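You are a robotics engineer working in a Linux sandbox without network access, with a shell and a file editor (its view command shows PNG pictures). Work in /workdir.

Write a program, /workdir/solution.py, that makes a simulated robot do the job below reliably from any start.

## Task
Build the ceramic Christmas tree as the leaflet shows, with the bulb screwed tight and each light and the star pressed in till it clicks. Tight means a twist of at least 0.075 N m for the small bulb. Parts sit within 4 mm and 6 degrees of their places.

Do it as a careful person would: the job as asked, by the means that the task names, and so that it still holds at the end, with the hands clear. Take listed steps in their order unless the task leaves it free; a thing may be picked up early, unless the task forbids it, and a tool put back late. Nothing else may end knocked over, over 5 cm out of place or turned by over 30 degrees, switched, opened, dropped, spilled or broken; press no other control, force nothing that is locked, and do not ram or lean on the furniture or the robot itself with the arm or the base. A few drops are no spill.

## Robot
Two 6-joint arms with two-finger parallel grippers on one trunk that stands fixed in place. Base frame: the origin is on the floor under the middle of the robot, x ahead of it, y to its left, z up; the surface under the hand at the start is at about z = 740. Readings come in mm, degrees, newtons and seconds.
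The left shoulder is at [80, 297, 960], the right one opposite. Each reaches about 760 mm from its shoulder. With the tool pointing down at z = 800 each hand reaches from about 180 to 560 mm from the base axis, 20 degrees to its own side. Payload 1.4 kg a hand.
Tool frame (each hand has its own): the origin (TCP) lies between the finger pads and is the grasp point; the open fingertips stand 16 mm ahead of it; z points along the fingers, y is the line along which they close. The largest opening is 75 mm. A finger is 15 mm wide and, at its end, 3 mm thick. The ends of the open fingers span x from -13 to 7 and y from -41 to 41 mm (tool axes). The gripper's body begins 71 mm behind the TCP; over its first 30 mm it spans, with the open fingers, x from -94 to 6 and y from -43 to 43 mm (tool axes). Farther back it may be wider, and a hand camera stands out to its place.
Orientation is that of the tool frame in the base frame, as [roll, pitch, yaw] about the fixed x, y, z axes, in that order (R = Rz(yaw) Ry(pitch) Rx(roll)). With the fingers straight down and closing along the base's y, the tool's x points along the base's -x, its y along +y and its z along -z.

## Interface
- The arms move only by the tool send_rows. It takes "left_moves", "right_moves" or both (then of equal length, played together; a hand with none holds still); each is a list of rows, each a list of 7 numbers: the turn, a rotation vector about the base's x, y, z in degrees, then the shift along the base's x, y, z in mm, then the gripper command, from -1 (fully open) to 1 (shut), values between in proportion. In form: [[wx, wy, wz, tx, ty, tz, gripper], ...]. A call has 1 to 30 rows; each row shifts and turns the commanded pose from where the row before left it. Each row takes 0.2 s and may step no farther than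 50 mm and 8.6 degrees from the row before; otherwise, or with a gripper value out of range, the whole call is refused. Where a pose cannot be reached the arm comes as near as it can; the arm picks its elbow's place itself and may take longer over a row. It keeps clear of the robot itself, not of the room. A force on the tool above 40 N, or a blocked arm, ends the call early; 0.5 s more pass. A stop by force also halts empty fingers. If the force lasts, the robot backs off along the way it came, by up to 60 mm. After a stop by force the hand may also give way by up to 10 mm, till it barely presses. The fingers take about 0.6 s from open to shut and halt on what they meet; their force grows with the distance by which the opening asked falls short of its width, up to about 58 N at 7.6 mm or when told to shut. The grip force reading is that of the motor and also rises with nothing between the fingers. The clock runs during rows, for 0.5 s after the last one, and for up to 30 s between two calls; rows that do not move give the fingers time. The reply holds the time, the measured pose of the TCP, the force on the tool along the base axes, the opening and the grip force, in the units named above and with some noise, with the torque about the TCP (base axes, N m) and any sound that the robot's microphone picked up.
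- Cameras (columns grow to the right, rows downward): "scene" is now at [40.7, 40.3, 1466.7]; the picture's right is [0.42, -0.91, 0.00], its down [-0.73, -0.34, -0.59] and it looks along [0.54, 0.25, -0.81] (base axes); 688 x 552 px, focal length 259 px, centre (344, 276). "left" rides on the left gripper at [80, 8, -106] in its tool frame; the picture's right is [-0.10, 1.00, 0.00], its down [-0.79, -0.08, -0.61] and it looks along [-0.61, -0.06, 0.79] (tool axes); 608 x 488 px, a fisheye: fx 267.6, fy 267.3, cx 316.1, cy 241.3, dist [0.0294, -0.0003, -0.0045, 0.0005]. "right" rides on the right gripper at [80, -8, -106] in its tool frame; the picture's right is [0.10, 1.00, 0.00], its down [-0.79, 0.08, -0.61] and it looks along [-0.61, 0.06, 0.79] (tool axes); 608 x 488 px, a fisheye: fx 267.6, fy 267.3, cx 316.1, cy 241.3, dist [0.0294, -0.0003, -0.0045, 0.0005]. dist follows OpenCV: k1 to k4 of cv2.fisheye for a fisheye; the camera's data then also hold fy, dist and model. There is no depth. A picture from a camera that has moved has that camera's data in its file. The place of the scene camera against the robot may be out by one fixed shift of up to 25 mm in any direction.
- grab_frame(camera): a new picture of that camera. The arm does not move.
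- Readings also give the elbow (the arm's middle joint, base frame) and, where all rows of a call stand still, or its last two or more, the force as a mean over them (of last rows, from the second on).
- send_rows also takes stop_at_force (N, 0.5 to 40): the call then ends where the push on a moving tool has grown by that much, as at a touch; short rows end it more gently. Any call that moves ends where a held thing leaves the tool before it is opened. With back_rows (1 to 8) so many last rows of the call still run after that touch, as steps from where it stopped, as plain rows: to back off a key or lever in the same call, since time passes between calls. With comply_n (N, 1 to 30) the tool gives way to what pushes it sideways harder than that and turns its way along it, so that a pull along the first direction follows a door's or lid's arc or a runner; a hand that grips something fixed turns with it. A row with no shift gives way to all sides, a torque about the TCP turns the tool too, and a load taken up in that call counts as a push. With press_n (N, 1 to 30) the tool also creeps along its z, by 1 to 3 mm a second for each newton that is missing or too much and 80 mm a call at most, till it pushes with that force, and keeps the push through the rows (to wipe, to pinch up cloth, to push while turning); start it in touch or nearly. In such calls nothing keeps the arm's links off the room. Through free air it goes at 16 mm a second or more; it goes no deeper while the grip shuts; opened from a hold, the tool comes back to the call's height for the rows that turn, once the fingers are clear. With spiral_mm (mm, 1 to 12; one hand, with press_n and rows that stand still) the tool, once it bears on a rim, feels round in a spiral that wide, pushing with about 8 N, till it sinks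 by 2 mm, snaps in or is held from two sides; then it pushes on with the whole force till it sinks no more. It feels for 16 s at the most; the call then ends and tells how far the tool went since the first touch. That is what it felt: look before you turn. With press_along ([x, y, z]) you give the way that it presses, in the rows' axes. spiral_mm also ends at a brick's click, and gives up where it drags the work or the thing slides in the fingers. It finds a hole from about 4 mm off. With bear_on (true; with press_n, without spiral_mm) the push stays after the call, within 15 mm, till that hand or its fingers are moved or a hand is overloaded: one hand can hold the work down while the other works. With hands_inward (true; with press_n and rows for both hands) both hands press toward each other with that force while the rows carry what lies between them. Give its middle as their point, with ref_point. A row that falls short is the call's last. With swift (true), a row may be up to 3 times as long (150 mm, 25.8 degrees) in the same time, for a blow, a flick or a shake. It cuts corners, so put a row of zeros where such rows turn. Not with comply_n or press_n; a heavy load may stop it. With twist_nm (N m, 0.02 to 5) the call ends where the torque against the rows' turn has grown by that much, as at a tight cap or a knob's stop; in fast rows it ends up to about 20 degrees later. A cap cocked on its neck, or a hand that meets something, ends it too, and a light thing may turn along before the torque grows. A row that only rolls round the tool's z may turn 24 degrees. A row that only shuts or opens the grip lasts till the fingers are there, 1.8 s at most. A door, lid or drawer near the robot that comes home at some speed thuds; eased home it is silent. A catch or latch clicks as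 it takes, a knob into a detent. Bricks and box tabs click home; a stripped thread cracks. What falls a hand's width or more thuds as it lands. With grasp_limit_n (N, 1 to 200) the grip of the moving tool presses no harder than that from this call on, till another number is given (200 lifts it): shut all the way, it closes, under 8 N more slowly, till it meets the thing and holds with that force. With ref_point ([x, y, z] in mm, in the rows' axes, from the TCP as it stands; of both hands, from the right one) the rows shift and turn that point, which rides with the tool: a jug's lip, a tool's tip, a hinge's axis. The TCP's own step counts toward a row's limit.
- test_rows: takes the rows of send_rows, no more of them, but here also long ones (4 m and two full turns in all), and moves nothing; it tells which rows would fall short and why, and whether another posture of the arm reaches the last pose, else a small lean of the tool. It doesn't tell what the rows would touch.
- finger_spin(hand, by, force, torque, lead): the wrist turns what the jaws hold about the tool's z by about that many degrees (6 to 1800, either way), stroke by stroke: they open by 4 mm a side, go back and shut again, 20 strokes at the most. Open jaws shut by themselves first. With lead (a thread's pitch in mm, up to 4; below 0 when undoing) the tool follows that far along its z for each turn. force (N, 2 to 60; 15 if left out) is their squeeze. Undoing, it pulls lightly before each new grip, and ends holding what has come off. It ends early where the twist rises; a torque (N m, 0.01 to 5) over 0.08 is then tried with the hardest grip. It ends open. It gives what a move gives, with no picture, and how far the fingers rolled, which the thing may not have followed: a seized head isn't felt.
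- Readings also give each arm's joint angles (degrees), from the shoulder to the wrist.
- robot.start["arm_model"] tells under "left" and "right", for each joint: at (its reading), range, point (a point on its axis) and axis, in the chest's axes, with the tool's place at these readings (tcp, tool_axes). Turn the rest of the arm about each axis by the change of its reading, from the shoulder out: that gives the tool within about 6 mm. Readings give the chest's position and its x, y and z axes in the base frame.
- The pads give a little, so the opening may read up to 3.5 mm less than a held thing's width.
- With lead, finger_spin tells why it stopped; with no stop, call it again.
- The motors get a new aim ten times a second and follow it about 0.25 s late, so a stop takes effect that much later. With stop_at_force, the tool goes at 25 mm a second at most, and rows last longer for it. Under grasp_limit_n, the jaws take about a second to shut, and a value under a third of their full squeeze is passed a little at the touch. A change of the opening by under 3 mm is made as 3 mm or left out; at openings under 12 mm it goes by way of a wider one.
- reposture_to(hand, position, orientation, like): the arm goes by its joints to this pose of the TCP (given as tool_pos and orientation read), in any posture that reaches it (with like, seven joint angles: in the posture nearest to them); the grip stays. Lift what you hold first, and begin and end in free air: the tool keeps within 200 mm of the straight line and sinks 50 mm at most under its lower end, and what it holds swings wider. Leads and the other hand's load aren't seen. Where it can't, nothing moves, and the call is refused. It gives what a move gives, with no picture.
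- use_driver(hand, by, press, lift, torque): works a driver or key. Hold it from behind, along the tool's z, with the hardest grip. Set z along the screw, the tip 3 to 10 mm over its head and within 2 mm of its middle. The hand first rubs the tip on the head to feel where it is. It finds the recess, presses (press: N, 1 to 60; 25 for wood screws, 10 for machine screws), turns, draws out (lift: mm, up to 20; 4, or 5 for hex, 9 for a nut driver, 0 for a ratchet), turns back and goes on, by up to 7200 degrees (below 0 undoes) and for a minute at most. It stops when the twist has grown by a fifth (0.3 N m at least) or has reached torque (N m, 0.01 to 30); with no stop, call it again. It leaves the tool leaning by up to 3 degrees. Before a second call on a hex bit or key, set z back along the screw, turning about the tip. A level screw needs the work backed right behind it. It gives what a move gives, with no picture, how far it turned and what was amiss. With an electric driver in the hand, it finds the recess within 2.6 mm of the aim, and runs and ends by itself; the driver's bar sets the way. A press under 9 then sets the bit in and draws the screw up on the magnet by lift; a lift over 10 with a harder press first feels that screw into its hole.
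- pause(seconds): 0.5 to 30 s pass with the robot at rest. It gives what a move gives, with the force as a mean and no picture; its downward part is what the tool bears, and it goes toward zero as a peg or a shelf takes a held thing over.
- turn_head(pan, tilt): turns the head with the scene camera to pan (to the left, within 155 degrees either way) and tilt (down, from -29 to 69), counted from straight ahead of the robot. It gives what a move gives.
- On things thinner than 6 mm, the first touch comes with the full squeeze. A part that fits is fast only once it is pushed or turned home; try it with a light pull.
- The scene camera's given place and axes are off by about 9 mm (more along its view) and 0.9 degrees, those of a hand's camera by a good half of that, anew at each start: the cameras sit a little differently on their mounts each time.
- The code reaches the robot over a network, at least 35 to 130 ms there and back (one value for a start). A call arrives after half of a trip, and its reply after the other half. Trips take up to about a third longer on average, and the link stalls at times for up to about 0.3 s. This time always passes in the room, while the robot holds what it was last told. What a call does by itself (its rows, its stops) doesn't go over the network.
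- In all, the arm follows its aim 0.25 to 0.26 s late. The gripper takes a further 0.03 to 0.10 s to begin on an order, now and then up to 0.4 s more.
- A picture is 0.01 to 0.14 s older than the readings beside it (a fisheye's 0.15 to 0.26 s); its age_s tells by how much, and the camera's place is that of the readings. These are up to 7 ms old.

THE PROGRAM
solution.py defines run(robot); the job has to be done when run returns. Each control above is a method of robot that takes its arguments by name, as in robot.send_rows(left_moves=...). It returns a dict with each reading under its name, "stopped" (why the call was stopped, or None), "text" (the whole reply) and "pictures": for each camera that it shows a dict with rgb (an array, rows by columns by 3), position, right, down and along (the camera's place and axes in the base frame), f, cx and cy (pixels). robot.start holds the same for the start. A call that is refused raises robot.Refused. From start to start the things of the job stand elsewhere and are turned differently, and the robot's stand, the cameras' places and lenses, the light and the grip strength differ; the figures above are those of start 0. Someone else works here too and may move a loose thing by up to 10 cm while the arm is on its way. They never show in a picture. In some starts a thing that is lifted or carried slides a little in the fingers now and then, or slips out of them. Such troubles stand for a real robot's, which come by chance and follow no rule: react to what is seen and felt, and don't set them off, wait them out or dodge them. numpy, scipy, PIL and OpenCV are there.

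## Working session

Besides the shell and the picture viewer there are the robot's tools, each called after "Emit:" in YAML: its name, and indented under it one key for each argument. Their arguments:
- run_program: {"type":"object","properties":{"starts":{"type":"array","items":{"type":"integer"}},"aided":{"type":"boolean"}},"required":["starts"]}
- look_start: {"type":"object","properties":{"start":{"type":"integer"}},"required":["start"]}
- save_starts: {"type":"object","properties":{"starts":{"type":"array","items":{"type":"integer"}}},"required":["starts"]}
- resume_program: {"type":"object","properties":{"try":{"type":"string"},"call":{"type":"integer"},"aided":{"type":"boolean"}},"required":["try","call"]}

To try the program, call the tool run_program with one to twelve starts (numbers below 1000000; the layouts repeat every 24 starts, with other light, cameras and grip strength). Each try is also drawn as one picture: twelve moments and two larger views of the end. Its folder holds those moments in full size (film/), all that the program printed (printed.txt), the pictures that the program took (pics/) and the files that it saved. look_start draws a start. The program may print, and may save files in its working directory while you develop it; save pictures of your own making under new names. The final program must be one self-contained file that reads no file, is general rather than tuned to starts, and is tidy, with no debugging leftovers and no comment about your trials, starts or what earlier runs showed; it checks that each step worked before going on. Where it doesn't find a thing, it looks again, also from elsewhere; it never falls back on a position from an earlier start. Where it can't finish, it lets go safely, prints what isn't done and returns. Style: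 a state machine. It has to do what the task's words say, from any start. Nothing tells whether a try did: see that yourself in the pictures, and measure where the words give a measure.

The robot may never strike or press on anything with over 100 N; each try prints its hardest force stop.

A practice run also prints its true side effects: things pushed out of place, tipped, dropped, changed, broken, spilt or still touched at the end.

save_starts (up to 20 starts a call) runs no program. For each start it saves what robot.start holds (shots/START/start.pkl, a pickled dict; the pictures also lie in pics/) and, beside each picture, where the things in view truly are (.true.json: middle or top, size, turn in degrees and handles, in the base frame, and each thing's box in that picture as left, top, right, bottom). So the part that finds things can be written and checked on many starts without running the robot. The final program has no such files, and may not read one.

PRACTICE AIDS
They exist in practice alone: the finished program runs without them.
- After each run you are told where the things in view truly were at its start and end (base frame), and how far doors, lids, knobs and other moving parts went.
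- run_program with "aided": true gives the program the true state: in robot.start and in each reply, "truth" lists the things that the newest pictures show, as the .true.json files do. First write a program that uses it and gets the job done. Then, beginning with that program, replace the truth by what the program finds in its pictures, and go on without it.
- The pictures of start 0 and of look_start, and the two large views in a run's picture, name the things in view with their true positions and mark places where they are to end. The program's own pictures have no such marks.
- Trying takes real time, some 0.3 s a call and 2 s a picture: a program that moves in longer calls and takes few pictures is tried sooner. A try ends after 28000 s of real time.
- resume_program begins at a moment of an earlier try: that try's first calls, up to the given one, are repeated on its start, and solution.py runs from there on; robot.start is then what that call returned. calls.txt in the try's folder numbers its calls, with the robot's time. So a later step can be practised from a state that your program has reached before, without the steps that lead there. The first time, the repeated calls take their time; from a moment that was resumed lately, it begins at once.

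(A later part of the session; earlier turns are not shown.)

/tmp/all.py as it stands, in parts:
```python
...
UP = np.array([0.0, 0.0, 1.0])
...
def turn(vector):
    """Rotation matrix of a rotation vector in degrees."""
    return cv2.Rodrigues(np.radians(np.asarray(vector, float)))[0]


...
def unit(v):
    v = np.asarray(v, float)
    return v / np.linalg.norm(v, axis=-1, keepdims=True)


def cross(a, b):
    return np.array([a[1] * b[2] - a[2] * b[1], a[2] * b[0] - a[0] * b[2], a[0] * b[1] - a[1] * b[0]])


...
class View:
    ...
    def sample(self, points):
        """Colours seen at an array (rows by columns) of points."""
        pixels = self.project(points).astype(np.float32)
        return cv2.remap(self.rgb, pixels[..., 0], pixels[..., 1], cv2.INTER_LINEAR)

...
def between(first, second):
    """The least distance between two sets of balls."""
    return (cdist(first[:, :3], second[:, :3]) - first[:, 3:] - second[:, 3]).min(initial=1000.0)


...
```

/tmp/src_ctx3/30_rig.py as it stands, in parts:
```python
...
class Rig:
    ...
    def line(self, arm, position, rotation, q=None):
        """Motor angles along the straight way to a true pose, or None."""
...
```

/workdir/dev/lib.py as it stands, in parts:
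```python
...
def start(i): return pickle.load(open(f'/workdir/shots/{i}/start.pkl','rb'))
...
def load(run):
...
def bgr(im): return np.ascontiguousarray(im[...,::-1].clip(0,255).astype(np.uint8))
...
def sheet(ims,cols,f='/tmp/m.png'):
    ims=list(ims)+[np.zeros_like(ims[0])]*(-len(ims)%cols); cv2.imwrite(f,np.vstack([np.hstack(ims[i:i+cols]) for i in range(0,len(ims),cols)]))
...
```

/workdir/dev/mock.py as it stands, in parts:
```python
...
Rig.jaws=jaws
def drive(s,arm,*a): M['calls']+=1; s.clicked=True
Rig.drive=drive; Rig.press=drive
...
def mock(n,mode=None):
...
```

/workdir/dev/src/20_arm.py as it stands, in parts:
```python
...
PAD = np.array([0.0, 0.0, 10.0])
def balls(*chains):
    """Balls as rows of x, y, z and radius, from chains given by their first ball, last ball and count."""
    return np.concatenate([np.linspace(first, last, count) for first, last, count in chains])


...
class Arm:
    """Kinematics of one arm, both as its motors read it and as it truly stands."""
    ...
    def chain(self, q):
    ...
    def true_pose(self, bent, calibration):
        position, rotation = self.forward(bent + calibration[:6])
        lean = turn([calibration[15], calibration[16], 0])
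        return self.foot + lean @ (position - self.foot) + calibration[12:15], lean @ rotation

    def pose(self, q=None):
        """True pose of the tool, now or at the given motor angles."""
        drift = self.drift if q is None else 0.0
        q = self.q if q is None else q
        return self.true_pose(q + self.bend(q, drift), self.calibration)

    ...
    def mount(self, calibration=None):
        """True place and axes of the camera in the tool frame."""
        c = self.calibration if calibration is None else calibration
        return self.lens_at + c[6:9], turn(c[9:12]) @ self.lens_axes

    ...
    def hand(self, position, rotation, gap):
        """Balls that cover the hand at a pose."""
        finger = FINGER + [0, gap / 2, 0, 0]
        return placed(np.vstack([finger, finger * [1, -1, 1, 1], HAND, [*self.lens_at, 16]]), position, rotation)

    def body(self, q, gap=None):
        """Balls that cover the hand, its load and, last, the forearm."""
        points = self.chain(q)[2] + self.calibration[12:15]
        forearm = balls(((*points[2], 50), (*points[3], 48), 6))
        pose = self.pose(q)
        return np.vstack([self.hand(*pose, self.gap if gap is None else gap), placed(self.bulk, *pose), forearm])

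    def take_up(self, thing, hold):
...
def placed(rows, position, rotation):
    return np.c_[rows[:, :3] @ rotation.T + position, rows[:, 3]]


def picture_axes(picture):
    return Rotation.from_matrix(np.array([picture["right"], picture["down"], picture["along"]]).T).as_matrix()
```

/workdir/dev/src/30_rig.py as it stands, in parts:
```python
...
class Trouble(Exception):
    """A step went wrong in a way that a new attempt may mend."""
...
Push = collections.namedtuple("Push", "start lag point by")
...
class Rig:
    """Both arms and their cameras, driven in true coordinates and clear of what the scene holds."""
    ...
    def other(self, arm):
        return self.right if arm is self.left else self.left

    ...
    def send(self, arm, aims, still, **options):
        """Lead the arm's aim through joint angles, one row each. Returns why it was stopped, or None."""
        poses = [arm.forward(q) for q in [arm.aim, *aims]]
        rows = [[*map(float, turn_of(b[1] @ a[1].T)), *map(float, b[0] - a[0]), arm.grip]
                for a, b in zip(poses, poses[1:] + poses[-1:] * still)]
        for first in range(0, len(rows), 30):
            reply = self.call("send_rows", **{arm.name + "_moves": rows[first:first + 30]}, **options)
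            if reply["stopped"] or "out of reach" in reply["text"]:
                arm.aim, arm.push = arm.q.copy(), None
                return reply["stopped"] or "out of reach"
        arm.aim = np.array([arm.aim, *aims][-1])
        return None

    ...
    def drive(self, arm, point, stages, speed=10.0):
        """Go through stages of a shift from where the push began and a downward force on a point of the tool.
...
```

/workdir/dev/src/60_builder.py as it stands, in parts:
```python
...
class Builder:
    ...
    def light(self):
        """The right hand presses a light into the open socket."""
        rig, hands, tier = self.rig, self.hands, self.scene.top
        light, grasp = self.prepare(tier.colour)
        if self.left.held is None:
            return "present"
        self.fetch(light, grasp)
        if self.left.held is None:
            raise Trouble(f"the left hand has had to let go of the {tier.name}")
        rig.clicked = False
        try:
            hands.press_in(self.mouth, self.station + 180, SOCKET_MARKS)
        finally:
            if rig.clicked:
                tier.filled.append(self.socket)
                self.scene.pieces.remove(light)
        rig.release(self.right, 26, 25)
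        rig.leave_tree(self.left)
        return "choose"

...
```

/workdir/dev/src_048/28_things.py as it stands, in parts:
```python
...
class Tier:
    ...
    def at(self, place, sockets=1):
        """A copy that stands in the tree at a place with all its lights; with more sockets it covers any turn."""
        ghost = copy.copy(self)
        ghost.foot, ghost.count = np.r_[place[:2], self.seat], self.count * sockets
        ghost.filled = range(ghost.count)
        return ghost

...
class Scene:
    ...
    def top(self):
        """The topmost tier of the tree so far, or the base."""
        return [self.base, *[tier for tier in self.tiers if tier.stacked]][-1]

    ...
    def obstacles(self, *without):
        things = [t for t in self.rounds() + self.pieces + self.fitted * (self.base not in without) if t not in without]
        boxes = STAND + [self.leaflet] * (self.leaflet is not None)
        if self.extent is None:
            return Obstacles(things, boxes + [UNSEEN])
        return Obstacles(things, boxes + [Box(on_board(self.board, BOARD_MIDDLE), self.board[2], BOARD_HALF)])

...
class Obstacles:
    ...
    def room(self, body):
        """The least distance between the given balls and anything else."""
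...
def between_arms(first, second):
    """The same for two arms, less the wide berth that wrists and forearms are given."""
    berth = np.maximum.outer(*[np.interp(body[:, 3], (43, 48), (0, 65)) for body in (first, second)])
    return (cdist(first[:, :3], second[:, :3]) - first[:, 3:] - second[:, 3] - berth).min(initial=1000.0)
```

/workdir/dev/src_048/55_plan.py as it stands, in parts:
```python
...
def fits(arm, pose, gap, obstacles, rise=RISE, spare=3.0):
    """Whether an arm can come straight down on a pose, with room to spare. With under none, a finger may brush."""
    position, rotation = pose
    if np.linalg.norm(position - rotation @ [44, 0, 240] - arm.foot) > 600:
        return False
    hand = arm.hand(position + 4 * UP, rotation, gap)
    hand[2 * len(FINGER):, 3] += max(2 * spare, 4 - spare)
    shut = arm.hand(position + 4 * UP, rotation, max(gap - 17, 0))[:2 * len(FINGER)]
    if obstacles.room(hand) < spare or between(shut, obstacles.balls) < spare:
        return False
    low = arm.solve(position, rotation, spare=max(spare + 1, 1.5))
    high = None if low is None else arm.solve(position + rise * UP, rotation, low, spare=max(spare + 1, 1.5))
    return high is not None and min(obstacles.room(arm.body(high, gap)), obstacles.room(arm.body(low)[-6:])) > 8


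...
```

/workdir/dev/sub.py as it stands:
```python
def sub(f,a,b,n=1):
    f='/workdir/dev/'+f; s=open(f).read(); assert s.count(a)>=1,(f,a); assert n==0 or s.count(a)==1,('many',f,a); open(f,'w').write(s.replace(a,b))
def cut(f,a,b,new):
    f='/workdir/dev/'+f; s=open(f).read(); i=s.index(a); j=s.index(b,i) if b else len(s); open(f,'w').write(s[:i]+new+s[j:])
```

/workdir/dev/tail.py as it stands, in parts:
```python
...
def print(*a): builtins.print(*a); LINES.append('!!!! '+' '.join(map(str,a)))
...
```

```bash
cd /workdir/dev; cat > t.py <<'E'
from plot import *
b=at('048_start212',553); R,L=b.right,b.left
print('R q',R.q,'pose',R.pose()[0],'\npoints\n',R.chain(R.q)[2]+R.calibration[12:15],'\nL',L.q,L.pose()[0],'\n',L.chain(L.q)[2]+L.calibration[12:15])
ob=b.scene.obstacles(); body=R.body(R.q)
print('between arms',between_arms(body,L.body(L.q)),'room',ob.room(body),[round(ob.room(x[None])) for x in body[-40:]])
print(b.scene.top.foot,b.scene.top.yaw,b.station)
bb,V,S=load('048_start212'); ims=[]
for e in V.entries:
    if 546<e['n']<572: 
        t=[(x['name'][:8],x['centre'],x['tilt']) for x in e['truth'] if 'tier' in x['name']]; print(e['n'],e['arm'],t)
v=V.at(551); ims=[np.ascontiguousarray(bgr(v.rgb)[::-1,::-1])]
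for e in V.entries:
    if 561<e['n']<583 and e['arm']=='left' and len(ims)<2: ims.append(np.ascontiguousarray(bgr(V.at(e['n']).rgb)[::-1,::-1]))
sheet(ims,2)
E
python3 t.py; sed -n 170,261p src/28_things.py
```

```text
R q [52.48 74.68 42.54 80.76 74.58 37.49] pose [259.04  60.46 766.27] 
points
 [[  61.89 -300.49  915.37]
 [  74.07 -284.6   956.27]
 [ 229.13  -82.66 1026.11]
 [ 378.59  111.99  967.34]
 [ 387.52  123.67  884.84]
 [ 350.84   91.22  864.57]] 
L [-34.75  -7.87 104.3   68.16  90.26  -0.53] [ 264.12  441.33 1009.17] 
 [[  57.53  300.32  918.44]
 [  73.99  311.64  959.34]
 [  44.28  291.08 1220.89]
 [ 249.8   433.68 1253.01]
 [ 297.23  466.69 1192.19]
 [ 273.57  450.44 1147.64]]
between arms 193.5681932495483 room -2.3188970169382586 [34, 33, 32, 23, 34, 47, 51, 45, 43, 40, 38, 67, 71, 79, 75, 73, 41, 49, 34, 23, 18, 28, 30, 25, 31, 48, 94, 105, 109, 97, 85, 73, 62, 42, 88, 103, 112, 127, 85, 46]
[447.24 199.13 831.54] -55.272454733490726 -127.63806125406599
551 right [('large tr', [453.0, 204.0, 811.0], 0), ('middle t', [452.0, 210.0, 866.0], 0), ('small tr', [462.0, 624.0, 781.0], 0)]
564 right [('large tr', [455.0, 206.0, 811.0], 0), ('middle t', [449.0, 206.0, 874.0], 13), ('small tr', [462.0, 624.0, 781.0], 0)]
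566 right [('large tr', [455.0, 206.0, 811.0], 0), ('middle t', [449.0, 206.0, 874.0], 13), ('small tr', [462.0, 624.0, 781.0], 0)]
568 right [('large tr', [455.0, 206.0, 811.0], 0), ('middle t', [449.0, 206.0, 874.0], 13), ('small tr', [462.0, 624.0, 781.0], 0)]
570 right [('large tr', [455.0, 206.0, 811.0], 0), ('middle t', [449.0, 206.0, 874.0], 13), ('small tr', [462.0, 624.0, 781.0], 0)]
                      Tier("middle tier", "yellow", 5, 67.0, 22.7, 66.0, 17.0, 31.0, 833.0, 2.5),
                      Tier("small tier", "blue", 4, 46.5, 21.4, 82.0, 9.3, 14.0, 885.0, 1.5)]
        self.fitted, self.failures = [], []

    @property
    def top(self):
        """The topmost tier of the tree so far, or the base."""
        return [self.base, *[tier for tier in self.tiers if tier.stacked]][-1]

    @property
    def next_tier(self):
        return next(tier for tier in self.tiers if not tier.stacked)

    @property
    def parts(self):
        """How many parts have been put on the base."""
        return len(self.fitted) + sum(tier.stacked + len(tier.filled) for tier in self.tiers)

    def rounds(self):
        """The base and the tiers, as far as they have been found."""
        return [tier for tier in [self.base, *self.tiers] if tier.foot is not None]

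    def loose(self, *kinds):
        return [piece for piece in self.pieces if piece.kind in kinds]

    def carry_along(self, tier):
        """The whole tree stands where this part of it does."""
        for thing in [self.base, *[tier for tier in self.tiers if tier.stacked], *self.fitted]:
            thing.foot[:2] = tier.foot[:2]

    def obstacles(self, *without):
        things = [t for t in self.rounds() + self.pieces + self.fitted * (self.base not in without) if t not in without]
        boxes = STAND + [self.leaflet] * (self.leaflet is not None)
        if self.extent is None:
            return Obstacles(things, boxes + [UNSEEN])
        return Obstacles(things, boxes + [Box(on_board(self.board, BOARD_MIDDLE), self.board[2], BOARD_HALF)])

    def places(self):
        """Level places to lay a piece on, among where things were seen: first the board, unless that has crept far."""
        places = list(on_board(self.board, [(x, y, 0) for x in (10, 55, 100) for y in (-150, -105, -60, -20)]))
        (near, right), (_, left) = self.extent
        table = [np.array([x, y, TABLE]) for x in np.arange(near + 20, 600, 45) for y in np.arange(right, left, 45)]
        table = [place for place in table if level_at(self.board, place, -35) == TABLE]
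        table.sort(key=lambda place: apart(place, places[1]))
        crept = apart(on_board(self.board, BOARD_MIDDLE), on_board(self.board_was, BOARD_MIDDLE))
        return places + table if crept < 25 else table + places


class Box(collections.namedtuple("Box", "top yaw half lean", defaults=[0.0])):
    """A box that stands on the floor: the middle of its top, its turn, half its sides, and how it leans back."""

    def distance(self, points):
        local = (points - self.top) @ turn([0, 0, self.yaw])
        local[..., 0] -= self.lean * (points[..., 2] - TABLE)
        beyond = np.concatenate([np.abs(local[..., :2]) - self.half, local[..., 2:]], -1)
        return np.linalg.norm(np.maximum(beyond, 0), axis=-1) + np.minimum(beyond.max(-1), 0)


STAND = [Box((0, 0, 925), 0, (135, 350)), Box((0, 0, 885), 0, (178, 450))]
UNSEEN = Box((500, 200, 825), 0, (400, 700))


class Obstacles:
    """Things to keep clear of, and the balls of the other arm."""

    def __init__(self, things, boxes, arm=NO_BALLS):
        self.things, self.boxes, self.arm = things, boxes, arm
        self.tiers = [t for t in things if isinstance(t, Tier)]
        self.balls = np.vstack([NO_BALLS] + [placed(t.fittings() if t in self.tiers else t.bulk(), t.foot, t.axes)
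                                             for t in things])

    def plus(self, things=(), arm=NO_BALLS):
        return Obstacles([*self.things, *things], self.boxes, arm)

    def room(self, body):
        """The least distance between the given balls and anything else."""
        points = body[:, :3]
        distance = points[:, 2] - TABLE
        for solid in self.boxes + self.tiers:
            distance = np.minimum(distance, solid.distance(points))
        return min((distance - body[:, 3]).min(), between(body, self.balls), between_arms(body, self.arm))


def between(first, second):
    """The least distance between two sets of balls."""
    return (cdist(first[:, :3], second[:, :3]) - first[:, 3:] - second[:, 3]).min(initial=1000.0)


def between_arms(first, second):
    """The same for two arms, less the wide berth that wrists and forearms are given."""
    berth = np.maximum.outer(*[np.interp(body[:, 3], (43, 48), (0, 65)) for body in (first, second)])
    return (cdist(first[:, :3], second[:, :3]) - first[:, 3:] - second[:, 3] - berth).min(initial=1000.0)
```

View /tmp/m.png

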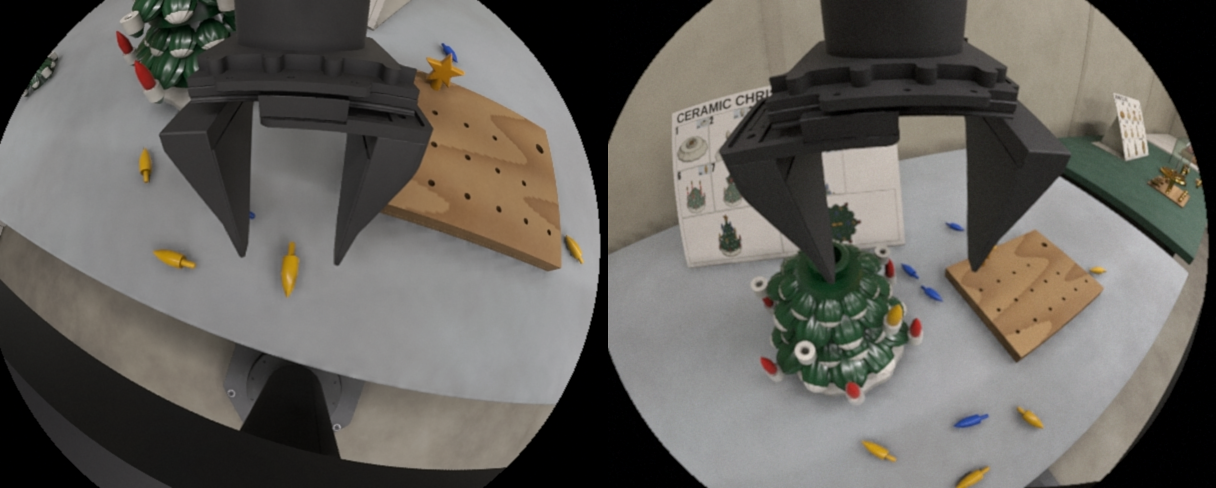

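```bash
cd /workdir/dev; cat > t.py <<'E'
from plot import *
ims=[]
for run,pairs in (('048_start214',[(1128,1129)]),('048_start212',[(531,532)])):
  b,V,S=load(run)
  for nr,nl in pairs:
    r,l=V.at(nr),V.at(nl); R=b.right; q=r.bent
    P=np.array([R.true_pose(q,R.calibration)[0]]); pts=R.chain(q+R.calibration[:6])[2]; c=R.calibration; lean=turn([c[15],c[16],0]); pts=R.foot+(pts-R.foot)@lean.T+c[12:15]
    print(run,(pts[3:]-r.tool_at)@r.tool_axes, q)
    # pinhole re-render toward wrist
    fw=unit(pts[4]-l.at); rt=unit(np.cross(fw,UP)); dn=np.cross(fw,rt); f=520; u,v=np.meshgrid(np.arange(620)-310,np.arange(560)-280)
    rays=fw+u[...,None]/f*rt+v[...,None]/f*dn; im=bgr(255*(l.sample(l.at+100*rays)/255).clip(0,1)**.6)
    def pr(p): d=p-l.at; z=d@fw; return (int(310+f*(d@rt)/z),int(280+f*(d@dn)/z)),z
    for x in R.body(q)[-16:]:
        c_,z=pr(x[:3]); cv2.circle(im,c_,int(f*x[3]/z),(0,255,0),1)
    for x in R.body(q)[-19:-13]:
        c_,z=pr(x[:3]); cv2.circle(im,c_,int(f*x[3]/z),(0,255,0),1)
    for k in(3,4,5): c_,z=pr(pts[k]); cv2.circle(im,c_,4,(0,0,255),-1); cv2.putText(im,str(k+1),c_,0,.7,(0,0,255),2)
    c_,z=pr(pts[4]); cv2.circle(im,c_,int(f*32/z),(255,0,255),1)
    ims.append(im)
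sheet(ims,2)
E
python3 t.py
```

```text
048_start214 [[ -43.98    2.93 -240.25]
 [ -83.5     0.09 -166.33]
 [ -44.     -0.   -131.  ]] [55.22 56.21 25.46 44.36 89.84 -3.79]
048_start212 [[ -44.1     1.14 -240.24]
 [ -83.55    0.35 -166.31]
 [ -44.07    0.03 -130.95]] [52.8  30.88 99.19 -8.08 90.33  1.23]
```

View /tmp/m.png

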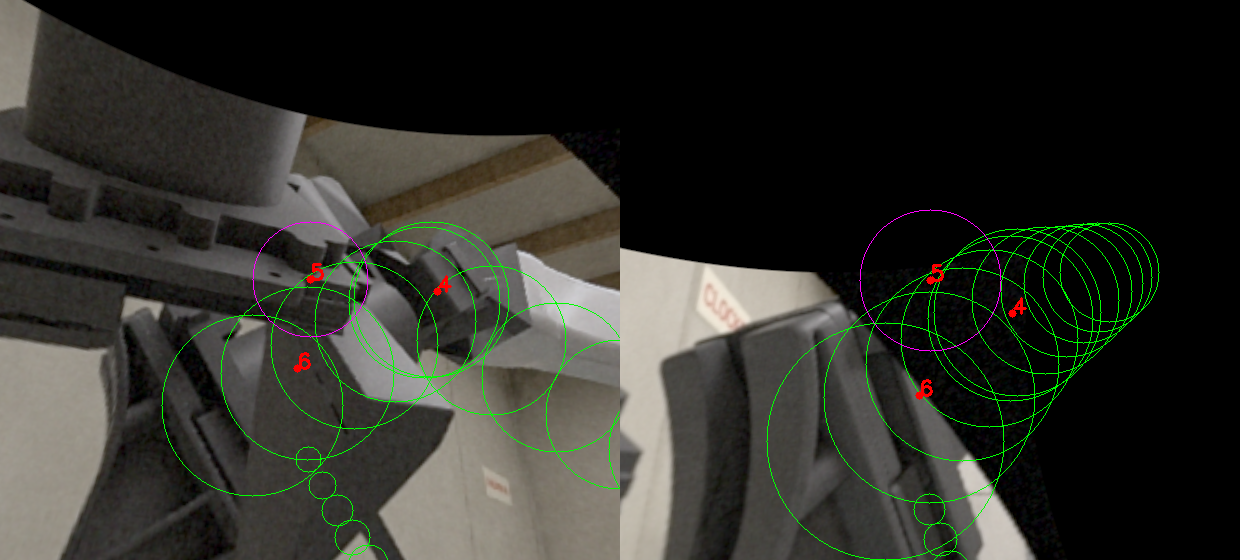

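```bash
cd /workdir/dev; cat > t.py <<'E'
from plot import *
ims=[]
def draw(l,R,q,f=700):
    c=R.calibration; lean=turn([c[15],c[16],0]); ch=R.chain(q+c[:6]); pts=R.foot+(ch[2]-R.foot)@lean.T+c[12:15]; ax=ch[3]@lean.T
    fw=unit(pts[4]-l.at); rt=unit(np.cross(fw,UP)); dn=np.cross(fw,rt); f=1.9*np.linalg.norm(pts[4]-l.at); u,v=np.meshgrid(np.arange(420)-210,np.arange(420)-210)
    rays=fw+u[...,None]/f*rt+v[...,None]/f*dn; im=bgr(255*(l.sample(l.at+100*rays)/255).clip(0,1)**.6)
    def pr(p): d=p-l.at; z=d@fw; return (int(210+f*(d@rt)/z),int(210+f*(d@dn)/z)),z
    for x in list(R.body(q)[-6:])+list(R.body(q)[-19:-14]):
        c_,z=pr(x[:3]); cv2.circle(im,c_,int(f*x[3]/z),(0,255,0),1)
    out=ax[4]*np.sign(ax[4]@(pts[4]-pts[5]))
    for p,r in ((pts[4]+24*out,40),): c_,z=pr(p); cv2.circle(im,c_,int(f*r/z),(255,0,255),1)
    for k in(3,4,5): c_,z=pr(pts[k]); cv2.circle(im,c_,3,(0,0,255),-1)
    cv2.line(im,pr(pts[4])[0],pr(pts[4]+50*out)[0],(0,0,255),1)
    return im,ax[4]@out
cands=[]
for run in ('048_start214','048_start212','048_start218'):
  b,V,S=load(run)
  for e in V.entries:
    ks=[k for k in S if k!='end' and k<e['n']]; 
    if not ks or e['n']-max(ks)>3 or e['state'] not in('stack','star','present','tighten','set_bulb','inspect'): continue
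    bb=pickle.loads(S[max(ks)][1]); o=bb.right if e['arm']=='left' else bb.left; a=getattr(bb,e['arm'])
    p,Rr=a.true_pose(e['bent'],a.calibration); m=a.mount(); cam=p+Rr@m[0]; A=Rr@m[1]; w=o.chain(o.q)[2][4]; d=(w-cam)@A; ang=np.degrees(np.arccos(unit(d)[2]))
    if ang<62 and np.linalg.norm(d)<650: cands.append((np.linalg.norm(d),ang,run,e['n'],o,V))
print(len(cands))
for c in sorted(cands,key=lambda c:c[1])[:6]:
    im,s=draw(c[5].at(c[3]),c[4],c[4].q); ims.append(im); print(c[:4],s)
if not ims:
    st=start(0); p=st['pictures']['scene']
    class P:
        at=np.array(p['position'])
        def sample(s,X): L=(X-s.at)@picture_axes(p); return cv2.remap(np.asarray(p['rgb'],np.float32),(L[...,0]/L[...,2]*p['f']+p['cx']).astype(np.float32),(L[...,1]/L[...,2]*p['f']+p['cy']).astype(np.float32),1)
    for n in('left','right'): a=Arm(n,st); im,s=draw(P(),a,a.q); ims.append(im); print(s)
sheet(ims,min(3,len(ims)))
E
python3 t.py
```

```text
14
(np.float64(563.7565246368325), np.float64(19.037897137609065), '048_start214', 1251) -1.0000000000000002
(np.float64(354.00888929620294), np.float64(28.03676490188558), '048_start214', 1072) -1.0000000000000004
(np.float64(356.78012194213454), np.float64(29.034612499057666), '048_start214', 925) -1.0000000000000004
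(np.float64(300.2039276384579), np.float64(35.75159012146838), '048_start214', 1201) -1.0
(np.float64(475.3256845630389), np.float64(39.978598212194505), '048_start218', 273) -0.9999999999999999
(np.float64(364.1514548884417), np.float64(40.50166392761263), '048_start218', 354) -1.0
```

View /tmp/m.png

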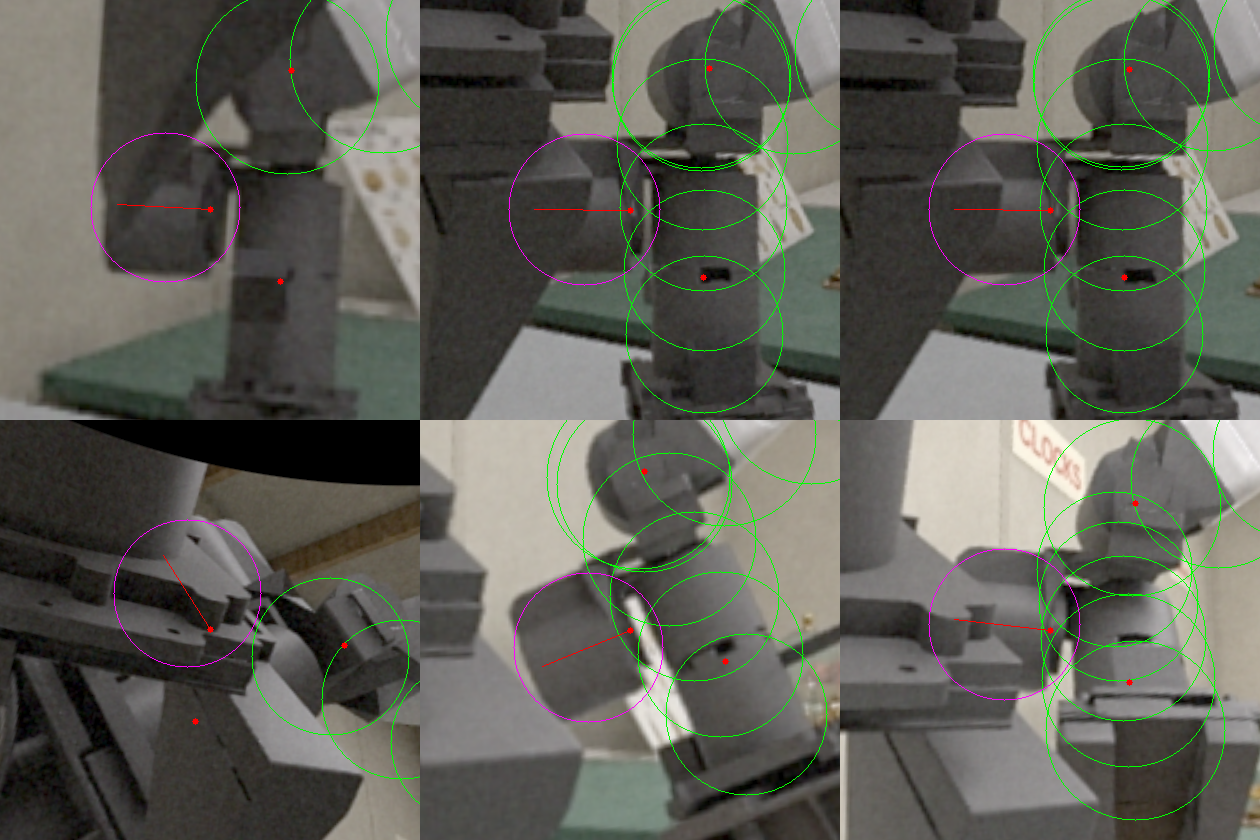

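```bash
cd /workdir/dev; cat > t.py <<'E'
from sub import *
sub('src/20_arm.py','''        """Balls that cover the hand, its load and, last, the forearm."""
        points = self.chain(q)[2] + self.calibration[12:15]
        forearm = balls(((*points[2], 50), (*points[3], 48), 6))
        pose = self.pose(q)
        return np.vstack([self.hand(*pose, self.gap if gap is None else gap), placed(self.bulk, *pose), forearm])
''','''        """Balls that cover the hand, its load and, last, the wrist's motor and the forearm."""
        _, _, points, axes = self.chain(q + self.calibration[:6])
        points, pose = points + self.calibration[12:15], self.pose(q)
        links = np.vstack([[*(points[4] - 26 * axes[4]), 42], balls(((*points[2], 50), (*points[3], 48), 6))])
        return np.vstack([self.hand(*pose, self.gap if gap is None else gap), placed(self.bulk, *pose), links])
''')
sub('src/55_plan.py','obstacles.room(arm.body(low)[-6:])','obstacles.room(arm.body(low)[-7:])')
sub('src/30_rig.py','''            if reply["stopped"] or "out of reach" in reply["text"]:
                arm.aim, arm.push = arm.q.copy(), None
''','''            if reply["stopped"] or "out of reach" in reply["text"]:
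                for halted in self.arms if "now the measured" in (reply["stopped"] or "") else [arm]:
                    halted.aim, halted.push = halted.q.copy(), None
''')
sub('src/60_builder.py','''        if self.left.held is None:
            return "present"
''','''        if not self.left.push:
            return "present"
''')
sub('src/60_builder.py','''        if self.left.held is None:
            raise Trouble(f"the left hand has had to let go of the {tier.name}")
''','''        if not self.left.push:
            raise Trouble(f"the left hand no longer holds the {tier.name} down")
''')
sub('mock.py','''def drive(s,arm,*a): M['calls']+=1; s.clicked=True''','''def drive(s,arm,*a): M['calls']+=1; s.clicked=True; arm.push=Push(arm.q,0,PAD,np.zeros(3))''')
E
python3 t.py; cat > t.py <<'E'
from plot import *
b=at('048_start212',553); R=b.right; print(b.scene.obstacles().room(R.body(R.q)[-7:-6]))
b=at('048_start212',546); L=b.left; pts,ax=L.chain(L.q)[2:]; print(ax[4]@(pts[4]-pts[5]))
E
python3 t.py; (python3 mock.py 0 1 2 3 4 5 6 7 8 9 10 11 > /tmp/m1.txt 2>&1 &); timeout 570 python3 mock.py 12 13 14 15 16 17 18 19 20 21 22 23 > /tmp/m2.txt 2>&1; cat /tmp/m1.txt /tmp/m2.txt | grep -v "carries\|is built"
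```

```text
-34.52482612662264
39.509858346283075
0 60s None 720 4421 (-2, 'light', 'right')
1 51s None 725 4642 (-2, 'light', 'right')
2 58s None 720 4414 (-2, 'light', 'right')
3 50s None 694 4257 (-5, 'light', 'right')
4 57s None 720 4587 (-2, 'light', 'right')
5 52s None 704 4470 (-2, 'light', 'right')
6 54s None 730 4555 (-2, 'light', 'right')
7 56s None 675 4145 (-2, 'light', 'right')
8 56s None 718 4506 (-6, 'light', 'right')
9 52s None 702 4366 (-2, 'light', 'right')
present: the left arm finds no clear way
12 55s None 766 4878 (-2, 'light', 'right')
13 59s None 743 4766 (-2, 'light', 'right')
14 52s None 723 4701 (-2, 'light', 'right')
15 59s None 822 5244 (-2, 'light', 'right')
16 65s None 723 4749 (-2, 'light', 'right')
17 47s None 767 4881 (-2, 'light', 'right')
18 71s None 736 4657 (-2, 'light', 'right')
19 54s None 692 4275 (-2, 'light', 'right')
20 67s None 713 4505 (-2, 'light', 'right')
```

```bash
cd /workdir/dev; pkill -f mock.py; cat > t.py <<'E'
from sub import *
sub('src/20_arm.py','''        links = np.vstack([[*(points[4] - 26 * axes[4]), 42], balls(((*points[2], 50), (*points[3], 48), 6))])
''','''        motor = [*(points[4] + 26 * self.side * axes[4]), 42]
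        links = np.vstack([motor, balls(((*points[2], 50), (*points[3], 48), 6))])
''')
E
python3 t.py; (python3 mock.py 0 3 > /tmp/m1.txt 2>&1 &); timeout 570 python3 mock.py 8 12 > /tmp/m2.txt 2>&1; sleep 10; cat /tmp/m1.txt /tmp/m2.txt | grep -v "carries\|is built"
```

```text
0 56s None 720 4421 (-2, 'light', 'right')
3 47s None 694 4257 (-5, 'light', 'right')
8 53s None 718 4511 (-6, 'light', 'right')
present: the left arm finds no clear way
12 51s None 767 4890 (-2, 'light', 'right')
```

```bash
cd /workdir/dev; cat > t.py <<'E'
import mock
from mock import *
_send=Rig.send; W={}
def send(s,arm,aims,still,**o):
    ob=s.other(arm).body(s.other(arm).q)
    for q in aims[-1:]:
        B=arm.body(q); d=between_arms(B,ob); d0=between_arms(np.delete(B,-7,0),np.delete(ob,-7,0)); raw=min(between(B[-7:-6],ob),between(B,ob[-7:-6]))
        k=(M['state'],arm.name); W[k]=np.minimum(W.get(k,999),[d,d0,raw])
    return _send(s,arm,aims,still,**o)
Rig.send=send
_go=Rig.go
def go(s,arm,goal,insist=True):
    try: _go(s,arm,goal,insist)
    except Trouble:
        ob=s.scene.obstacles(arm.held); print('from',arm.pose()[0],arm.q,ob.room(arm.body(arm.q)),'to',arm.pose(goal)[0],goal,ob.room(arm.body(goal)),arm.held and arm.held.name,s.scene.top.name,s.scene.top.foot); traceback.print_stack(limit=5); pickle.dump((s.scene,s.left,s.right,goal),open('/tmp/way.pkl','wb')); raise
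Rig.go=go
mock(12)
for k in W: print(k,W[k].round())
E
python3 t.py 2>&1 | cut -c1-250
```

```text
  File "/tmp/all.py", line 1943, in move
    self.take(piece, grasp)
  File "/workdir/dev/mock.py", line 25, in take
    def take(s,t,g,**k): M['w']=4.5 if g.slide==-14 else t.width; return _take(s,t,g,**k)
  File "/tmp/all.py", line 1884, in take
    rig.hover(arm, pose, RISE, 35)
  File "/tmp/all.py", line 1009, in hover
    self.go(arm, self.track(arm, [(pose[0] + rise * UP, pose[1])], arm.home)[0], insist)
  File "/workdir/dev/t.py", line 15, in go
    ob=s.scene.obstacles(arm.held); print('from',arm.pose()[0],arm.q,ob.room(arm.body(arm.q)),'to',arm.pose(goal)[0],goal,ob.room(arm.body(goal)),arm.held and arm.held.name,s.scene.top.name,s.scene.top.foot); traceback.print_stack(limit=5); pickle.du
from [472.35 180.43 938.  ] [ 16.2   22.79  86.76  44.93  80.15 -23.25] 21.770954605312454 to [584.78  78.11 801.65] [ 30.31  70.84  34.91  55.53 122.55  62.41] 18.809466162638866 None middle tier [472.8  180.85 833.  ]
present: the left arm finds no clear way
The tree is built.
12 43s None 767 4890 (-2, 'light', 'right')
   carries 49 rows 866 rows>880 59 mean peak 850 high: []
('clear', 'left') [ 92. 136. 157.]
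('clear', 'right') [130. 130. 174.]
('shift', 'left') [188. 190. 224.]
('set_bulb', 'right') [26. 26. 48.]
('set_bulb', 'left') [304. 304. 381.]
('tighten', 'right') [433. 433. 608.]
('tighten', 'left') [424. 424. 580.]
('stack', 'left') [ 35.  35. 103.]
('present', 'left') [35. 35. 91.]
('light', 'right') [-2. -2. 68.]
('light', 'left') [25. 37. 89.]
('present', 'right') [43. 43. 83.]
('recover', 'right') [418. 418. 571.]
('recover', 'left') [420. 420. 572.]
('survey', 'right') [243. 243. 316.]
('survey', 'left') [416. 416. 527.]
('star', 'right') [25. 25. 55.]
('star', 'left') [240. 240. 321.]
('inspect', 'right') [433. 433. 586.]
('inspect', 'left') [420. 420. 586.]
```

```bash
cd /workdir/runs; for s in 214 218; do grep -B7 -A0 "^!!!! \(draw\|light: the right arm was stopped.*blocked\|set_bulb\|clear\|tighten\|stack\)" 048_start$s/log.txt | cut -c1-170 | sed "s/^/$s /"; done; grep -B9 "^!!!! tighten" 048_start220/log.txt | cut -c1-170; grep -h "^!!!!" 048_*/log.txt | cut -c1-70 | sort | uniq -c | sort -rn
```

```text
214  118   jaws l 0 -> 10.4 (56 N) F [-2.2 -0.4  2.9]
214  119   lift l gap 10.4 F [-0.3 -0.3 -1.5]
214  121   descend l at [344.7  41.7 758.1] err [0.5 1.1 0.1] F [0.1 1.2 1.5]
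214  122   jaws l 28.7 -> 28.4 (0 N) F [-0.2  1.1  0.2]
214  123  take red light [698.3  95.3 745.9] left 323 45 56.0
214  124   jaws l 56 -> 56.4 (0 N) F [-0.4  0.6 -1.4]
214  126   again red light True [754.   64.2 745.9] d [ 55.6 -31.1   0. ] yaw 46.1 -6.4 [([705.0, 81.0, 746.0], 52.0, 90, [740.0, 752.0])]
214 !!!! clear: the red light lies otherwise than was thought
214  126 == choose t None real 443
214  126 == plan t None real 443
214  126 == clear t None real 445
214  127   jaws l 0 -> 0.0 (43 N) F [-19.7   4.6  -2.3]
214  129   again red light True [703.7  96.2 745.9] d [-61.6  28.8   0. ] yaw 53.0 -30.3 [([705.0, 81.0, 746.0], 52.0, 90, [740.0, 752.0])]
214 !!!! clear: the red light lies otherwise than was thought
214 --
214  139   descend l at [ 344.4 -181.9  758.2] err [0.8 1.6 0.3] F [-0.4  0.1  0.4]
214  140   jaws l 28.7 -> 28.4 (0 N) F [-0.9  0.4  0. ]
214  141  take red light [703.7  96.2 745.9] left 323 50 56.0
214  142   jaws l 56 -> 56.4 (0 N) F [-1.   1.6 -0.3]
214  144   again red light True [698.4  95.1 745.9] d [-5.3 -1.   0. ] yaw 54.3 1.3 [([705.0, 81.0, 746.0], 52.0, 90, [740.0, 752.0])]
214  145   descend l at [691.5 100.  755. ] err [1.1 0.9 0.9] F [-3.3  1.3  1.7]
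214  149   jaws l 0 -> 0.0 (30 N) F [ 1.7 -0.3 -0.8]
214 !!!! clear: the red light is not well in the fingers
214 --
214  798   jaws r 26 -> 25.6 (0 N) F [ 0.8 -0.1  0.3]
214  800   drive l [0. 0. 0.] 0 at [411.2 244.4 895.2] F [-1.8 -0.2 -2.7] [([420.0, 241.0, 866.0], 93.0, 0, [833.0, 899.0])]
214  801   jaws l 69 -> 69.2 (0 N) F [ 0.1 -0.4 -0.8]
214  802 == choose t 1617.2 real 4214
214  802 == stack t 1617.2 real 4214
214  802 == draw t 1617.2 real 4214
214  804   again small tier 0 [610.4 792.8 816.2] d [0. 0. 0.] yaw -34.3 0.0 [([627.0, 776.0, 781.0], -35.0, 0, [740.0, 822.0])]
214 !!!! draw: the small tier is not where it was
214 --
214  980   descend r at [374.1 195.2 936.2] err [ 1.  -0.1 -0. ] F [ 0.7  0.2 -0.1]
214  982   offset miss [ 0.3  0.3 -4.3] mouth [381.8 206.9 905. ]  w [ 0.3 -0.2 -0.1] 0.97 | d [-0.1 -0.  -0. ] 1.00 | b [-0.   0.   0.5] 0.87 | b [-1.4 -0.1 -0.8] 0.71 | b [
214  983   drive r [ -0.3   0.1 -10.3] 3 at [380.2 204.7 898.5] F [-2.9 -4.6  6.6] []
214  984   depth 4.5 ['w [ 0.2 -0.1  0.8] 0.97']
214  985   drive r [ -0.1   0.4 -14.3] 16 at [377.5 200.1 884.7] F [-2.6 -3.6 19.7] []
214  986   drive r [ -0.1   0.4 -16.3] 19 at [376.2 199.2 879.9] F [-0.2 -0.2 23.2] []
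214  987   drive FAILED 
214 !!!! light: the right arm was stopped: stopped in row 3 (right hand): the arm was blocked; the commanded pose is now the measured one
218  775   jaws r 26 -> 25.6 (0 N) F [-1.3 -1.7  0.9]
218  777   drive l [0. 0. 0.] 0 at [481.4 189.5 896.9] F [-2.1 -0.5 -2.9] [([479.0, 186.0, 866.0], -57.0, 0, [833.0, 899.0])]
218  778   jaws l 69 -> 68.6 (0 N) F [1.4 0.3 0.4]
218  779 == choose t 1573.3 real 4112
218  779 == stack t 1573.3 real 4112
218  779 == draw t 1573.3 real 4112
218  781   again small tier True [701.9 726.2 816.8] d [-2.4  2.1 -0.9] yaw 29.5 -1.1 [([687.0, 727.0, 781.0], 121.0, 0, [740.0, 822.0])]
218 !!!! draw: the small tier cannot be reached
 217   jaws l 0 -> 20.8 (13 N) F [-0.7 -0.1  0.8]
 218    TEXT fingers rolled: 360.0 | strokes: 4
 219   jaws l 50 -> 49.9 (0 N) F [-0.7 -0.6 -0.4]
 221   screw 0.1 False
 221 == choose t 511.3 real 760
 221 == tighten t 511.3 real 760
 223   jaws l 50 -> 49.9 (0 N) F [ 1.4  0.5 -0.8]
 224   again base False [398.1 241.9 785. ] d [0. 0. 0.] yaw -16.6 0.0 [([428.0, 235.0, 763.0], -9.0, 0, [740.0, 787.0])]
 224   screw FAILED 
!!!! tighten: the base is not where it was
     11 !!!! The tree is built.
      2 !!!! present: the middle tier is not well in the fingers
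      2 !!!! present: the blue light lies otherwise than was thought
      2 !!!! light: the right arm was stopped: stopped in row 6 (right hand): 
      2 !!!! light: the red light is not where it was
      2 !!!! clear: the yellow light lies otherwise than was thought
      2 !!!! clear: the red light lies otherwise than was thought
      2 !!!! clear: the red light is not well in the fingers
      1 !!!! tighten: the base is not where it was
      1 !!!! star: the star does not click
      1 !!!! star: the star and its place are not seen well enough
      1 !!!! star: a pose lies out of the right arm's reach
      1 !!!! shift: the left arm was stopped: stopped in row 4 (left hand): th
      1 !!!! shift: the base lies otherwise than was thought
      1 !!!! set_bulb: the bulb lies otherwise than was thought
      1 !!!! present: the yellow light is not well in the fingers
      1 !!!! present: the right arm was stopped: stopped in row 30 (right hand
      1 !!!! present: the right arm was stopped: stopped in row 10 (right hand
      1 !!!! light: the right arm was stopped: stopped in row 7 (right hand): 
      1 !!!! light: the right arm was stopped: stopped in row 3 (right hand): 
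      1 !!!! light: the right arm was stopped: stopped in row 11 (right hand):
      1 !!!! light: the red light lies otherwise than was thought
      1 !!!! draw: the small tier is not where it was
      1 !!!! draw: the small tier cannot be reached
      1 !!!! clear: the blue light lies otherwise than was thought
```

```bash
cd /workdir/runs; awk '/^!!!!/{if(p)print; next} {p=($1>=781 && $1<=850)} p' 048_start218/log.txt | grep -v "choose" | cut -c1-175 | head -42; awk '/^!!!!/{if(p)print; next} {p=($1>=804 && $1<=850)} p' 048_start214/log.txt | grep -v "choose" | cut -c1-175 | head -24
```

```text
 781   again small tier True [701.9 726.2 816.8] d [-2.4  2.1 -0.9] yaw 29.5 -1.1 [([687.0, 727.0, 781.0], 121.0, 0, [740.0, 822.0])]
!!!! draw: the small tier cannot be reached
 781 == recover t None real 4124
 782   jaws r 75 -> 75.0 (0 N) F [ 0.2  0.7 -0.1]
 784   jaws l 75 -> 74.5 (0 N) F [-0.9 -1.1  1. ]
 788   reset r [-0.1 -0.2  0.1  0.   0.3 -0.3]
 790   reset l [ 0.2 -0.1  0.1  0.2 -0.1  0.1]
 790 == survey t 1598.1 real 4148
 812 == stack t 1637.5 real 4225
 812 == draw t 1637.5 real 4225
 814   again small tier True [701.5 723.8 817.3] d [ 0.  -0.5  0.2] yaw 30.4 0.7 [([687.0, 727.0, 781.0], 121.0, 0, [740.0, 822.0])]
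 814  take small tier [701.5 723.8 817.3] left 33 78 75
 816   descend l at [690.  716.2 820.2] err [-1.  -3.  -8.2] F [-1.2 -1.2  0.4]
 817   jaws l 0 -> 17.7 (56 N) F [-1.6 -1.6  1. ]
 818   lift l gap 17.7 F [ 2.3  1.2 -1.9]
 820   descend l at [580.8 644.3 832.7] err [ 1.4 -0.1 -0.6] F [-1.2 -1.5  0. ]
 821   hang [0. 0. 0.]
 822   descend l at [580.8 644.3 814.7] err [ 0.8 -0.2 -0.1] F [-2.  -1.8  2.2]
 823   drive l [0. 0. 0.] 1 at [589.3 649.9 812.2] F [-2.3 -1.5  6.5] [([583.0, 656.0, 781.0], 120.0, 0, [740.0, 823.0])]
 824   drive l [0. 0. 0.] 3 at [588.9 650.1 812. ] F [2.8 0.6 5. ] [([583.0, 656.0, 781.0], 120.0, 0, [740.0, 823.0])]
 825   drive l [0. 0. 0.] 0 at [589.4 650.3 813.1] F [0.5 0.2 2.7] [([583.0, 656.0, 781.0], 120.0, 0, [740.0, 823.0])]
 825   stand [593.  652.1 740. ] high 0.5
 826   jaws l 75 -> 74.7 (0 N) F [-0.6 -0.6  0. ]
 827 == stack t 1667.4 real 4264
 828   jaws l 75 -> 74.7 (0 N) F [ 0.5 -0.5 -1.2]
 830   again middle tier True [482.8 187.1 896.1] d [ 0.6 -1.6 -0.7] yaw 14.7 0.8 [([479.0, 186.0, 866.0], -57.0, 0, [833.0, 899.0])]
 830  take small tier [593.  652.1 817. ] left 33 40 75
 832   again small tier True [595.5 655.4 816.2] d [ 2.5  3.3 -0.8] yaw 29.6 -0.7 [([583.0, 656.0, 781.0], 120.0, 0, [740.0, 822.0])]
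 833   descend l at [590.1 651.9 823.8] err [2.8 0.6 1.2] F [-0.2 -0.7  0.7]
 834   jaws l 0 -> 17.1 (56 N) F [-0.8  0.7  0. ]
 835   lift l gap 17.1 F [ 2.4  1.3 -1.6]
 837   descend l at [479.2 188.4 986. ] err [2.6 0.4 3.2] F [ 0.2 -0.2  0.3]
 838   hang [0. 0. 0.]
 839   descend l at [479.2 188.4 968. ] err [0.6 0.4 1.1] F [0.4 0.5 0.3]
 840   drive l [0. 0. 0.] 1 at [484.1 186.7 958.6] F [2.7 0.1 1.6] [([474.0, 192.0, 926.0], 67.0, 0, [885.0, 968.0])]
 841   drive l [0. 0. 0.] 3 at [483.7 186.8 958. ] F [2.1 0.1 4.1] [([474.0, 192.0, 926.0], 67.0, 1, [885.0, 968.0])]
 842   drive l [0. 0. 0.] 0 at [484.  186.5 958.6] F [-0.9  0.  -0.8] [([474.0, 192.0, 926.0], 67.0, 1, [885.0, 968.0])]
 842   stand [482.8 187.1 884.1] high -1.8
 843   jaws l 75 -> 75.0 (0 N) F [1.9 0.7 0.3]
 844 == present t 1701.6 real 4307
 844  take blue light [ 503.8 -172.1  745.9] right 93 10 28.7
 846   again blue light True [ 501.7 -171.9  745.9] d [-2.1  0.2  0. ] yaw 93.2 -0.1 [([501.0, -169.0, 746.0], 94.0, 90, [740.0, 752.0])]
 804   again small tier 0 [610.4 792.8 816.2] d [0. 0. 0.] yaw -34.3 0.0 [([627.0, 776.0, 781.0], -35.0, 0, [740.0, 822.0])]
!!!! draw: the small tier is not where it was
 804 == recover t None real 4219
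 805   jaws r 75 -> 74.6 (0 N) F [ 1.3  1.5 -0.6]
 807   jaws l 75 -> 75.0 (0 N) F [-1.4 -0.9  0.2]
 811   reset r [ 0.   0.1 -0.2  0.7  0.5  0.2]
 813   reset l [ 0.1 -0.1  0.2  0.1 -0.2  0.6]
 813 == survey t 1642.2 real 4233
 835 == stack t 1679.5 real 4276
 835 == draw t 1679.5 real 4276
 837   again small tier True [608.4 795.4 815. ] d [-1.8 -1.4  0.7] yaw -33.7 0.3 [([627.0, 776.0, 781.0], -35.0, 0, [740.0, 822.0])]
 837  take small tier [608.4 795.4 815. ] left 42 70 75
 839   descend l at [601.4 789.1 818.4] err [ 1.9 -1.4  3.1] F [0.8 0.  1.9]
 840   jaws l 0 -> 16.4 (56 N) F [0.4 0.4 1.2]
 841   lift l gap 16.4 F [-0.3  0.5 -3.1]
 843   descend l at [505.7 702.3 841.5] err [ 2.3 -0.1  1.9] F [-0.2  0.4 -0.3]
 844   hang [0. 0. 0.]
 845   descend l at [505.7 702.3 823.5] err [ 0.6 -0.6  0.2] F [-0.6  0.5  0. ]
 846   drive l [0. 0. 0.] 1 at [513.1 707.1 818.9] F [0.8 0.  1.4] [([529.0, 695.0, 781.0], -34.0, 0, [740.0, 822.0])]
 847   drive l [0. 0. 0.] 3 at [512.3 706.5 818. ] F [ 0.6 -0.5  2.4] [([529.0, 694.0, 781.0], -34.0, 0, [740.0, 822.0])]
 848   drive l [0. 0. 0.] 0 at [513.5 706.9 819.6] F [-1.2 -0.2  0.1] [([529.0, 694.0, 781.0], -34.0, 0, [740.0, 822.0])]
 848   stand [511.9 708.3 740. ] high -0.6
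 849   jaws l 75 -> 74.4 (0 N) F [-0.5 -0.8 -0.1]
 850 == stack t 1707.6 real 4304
```

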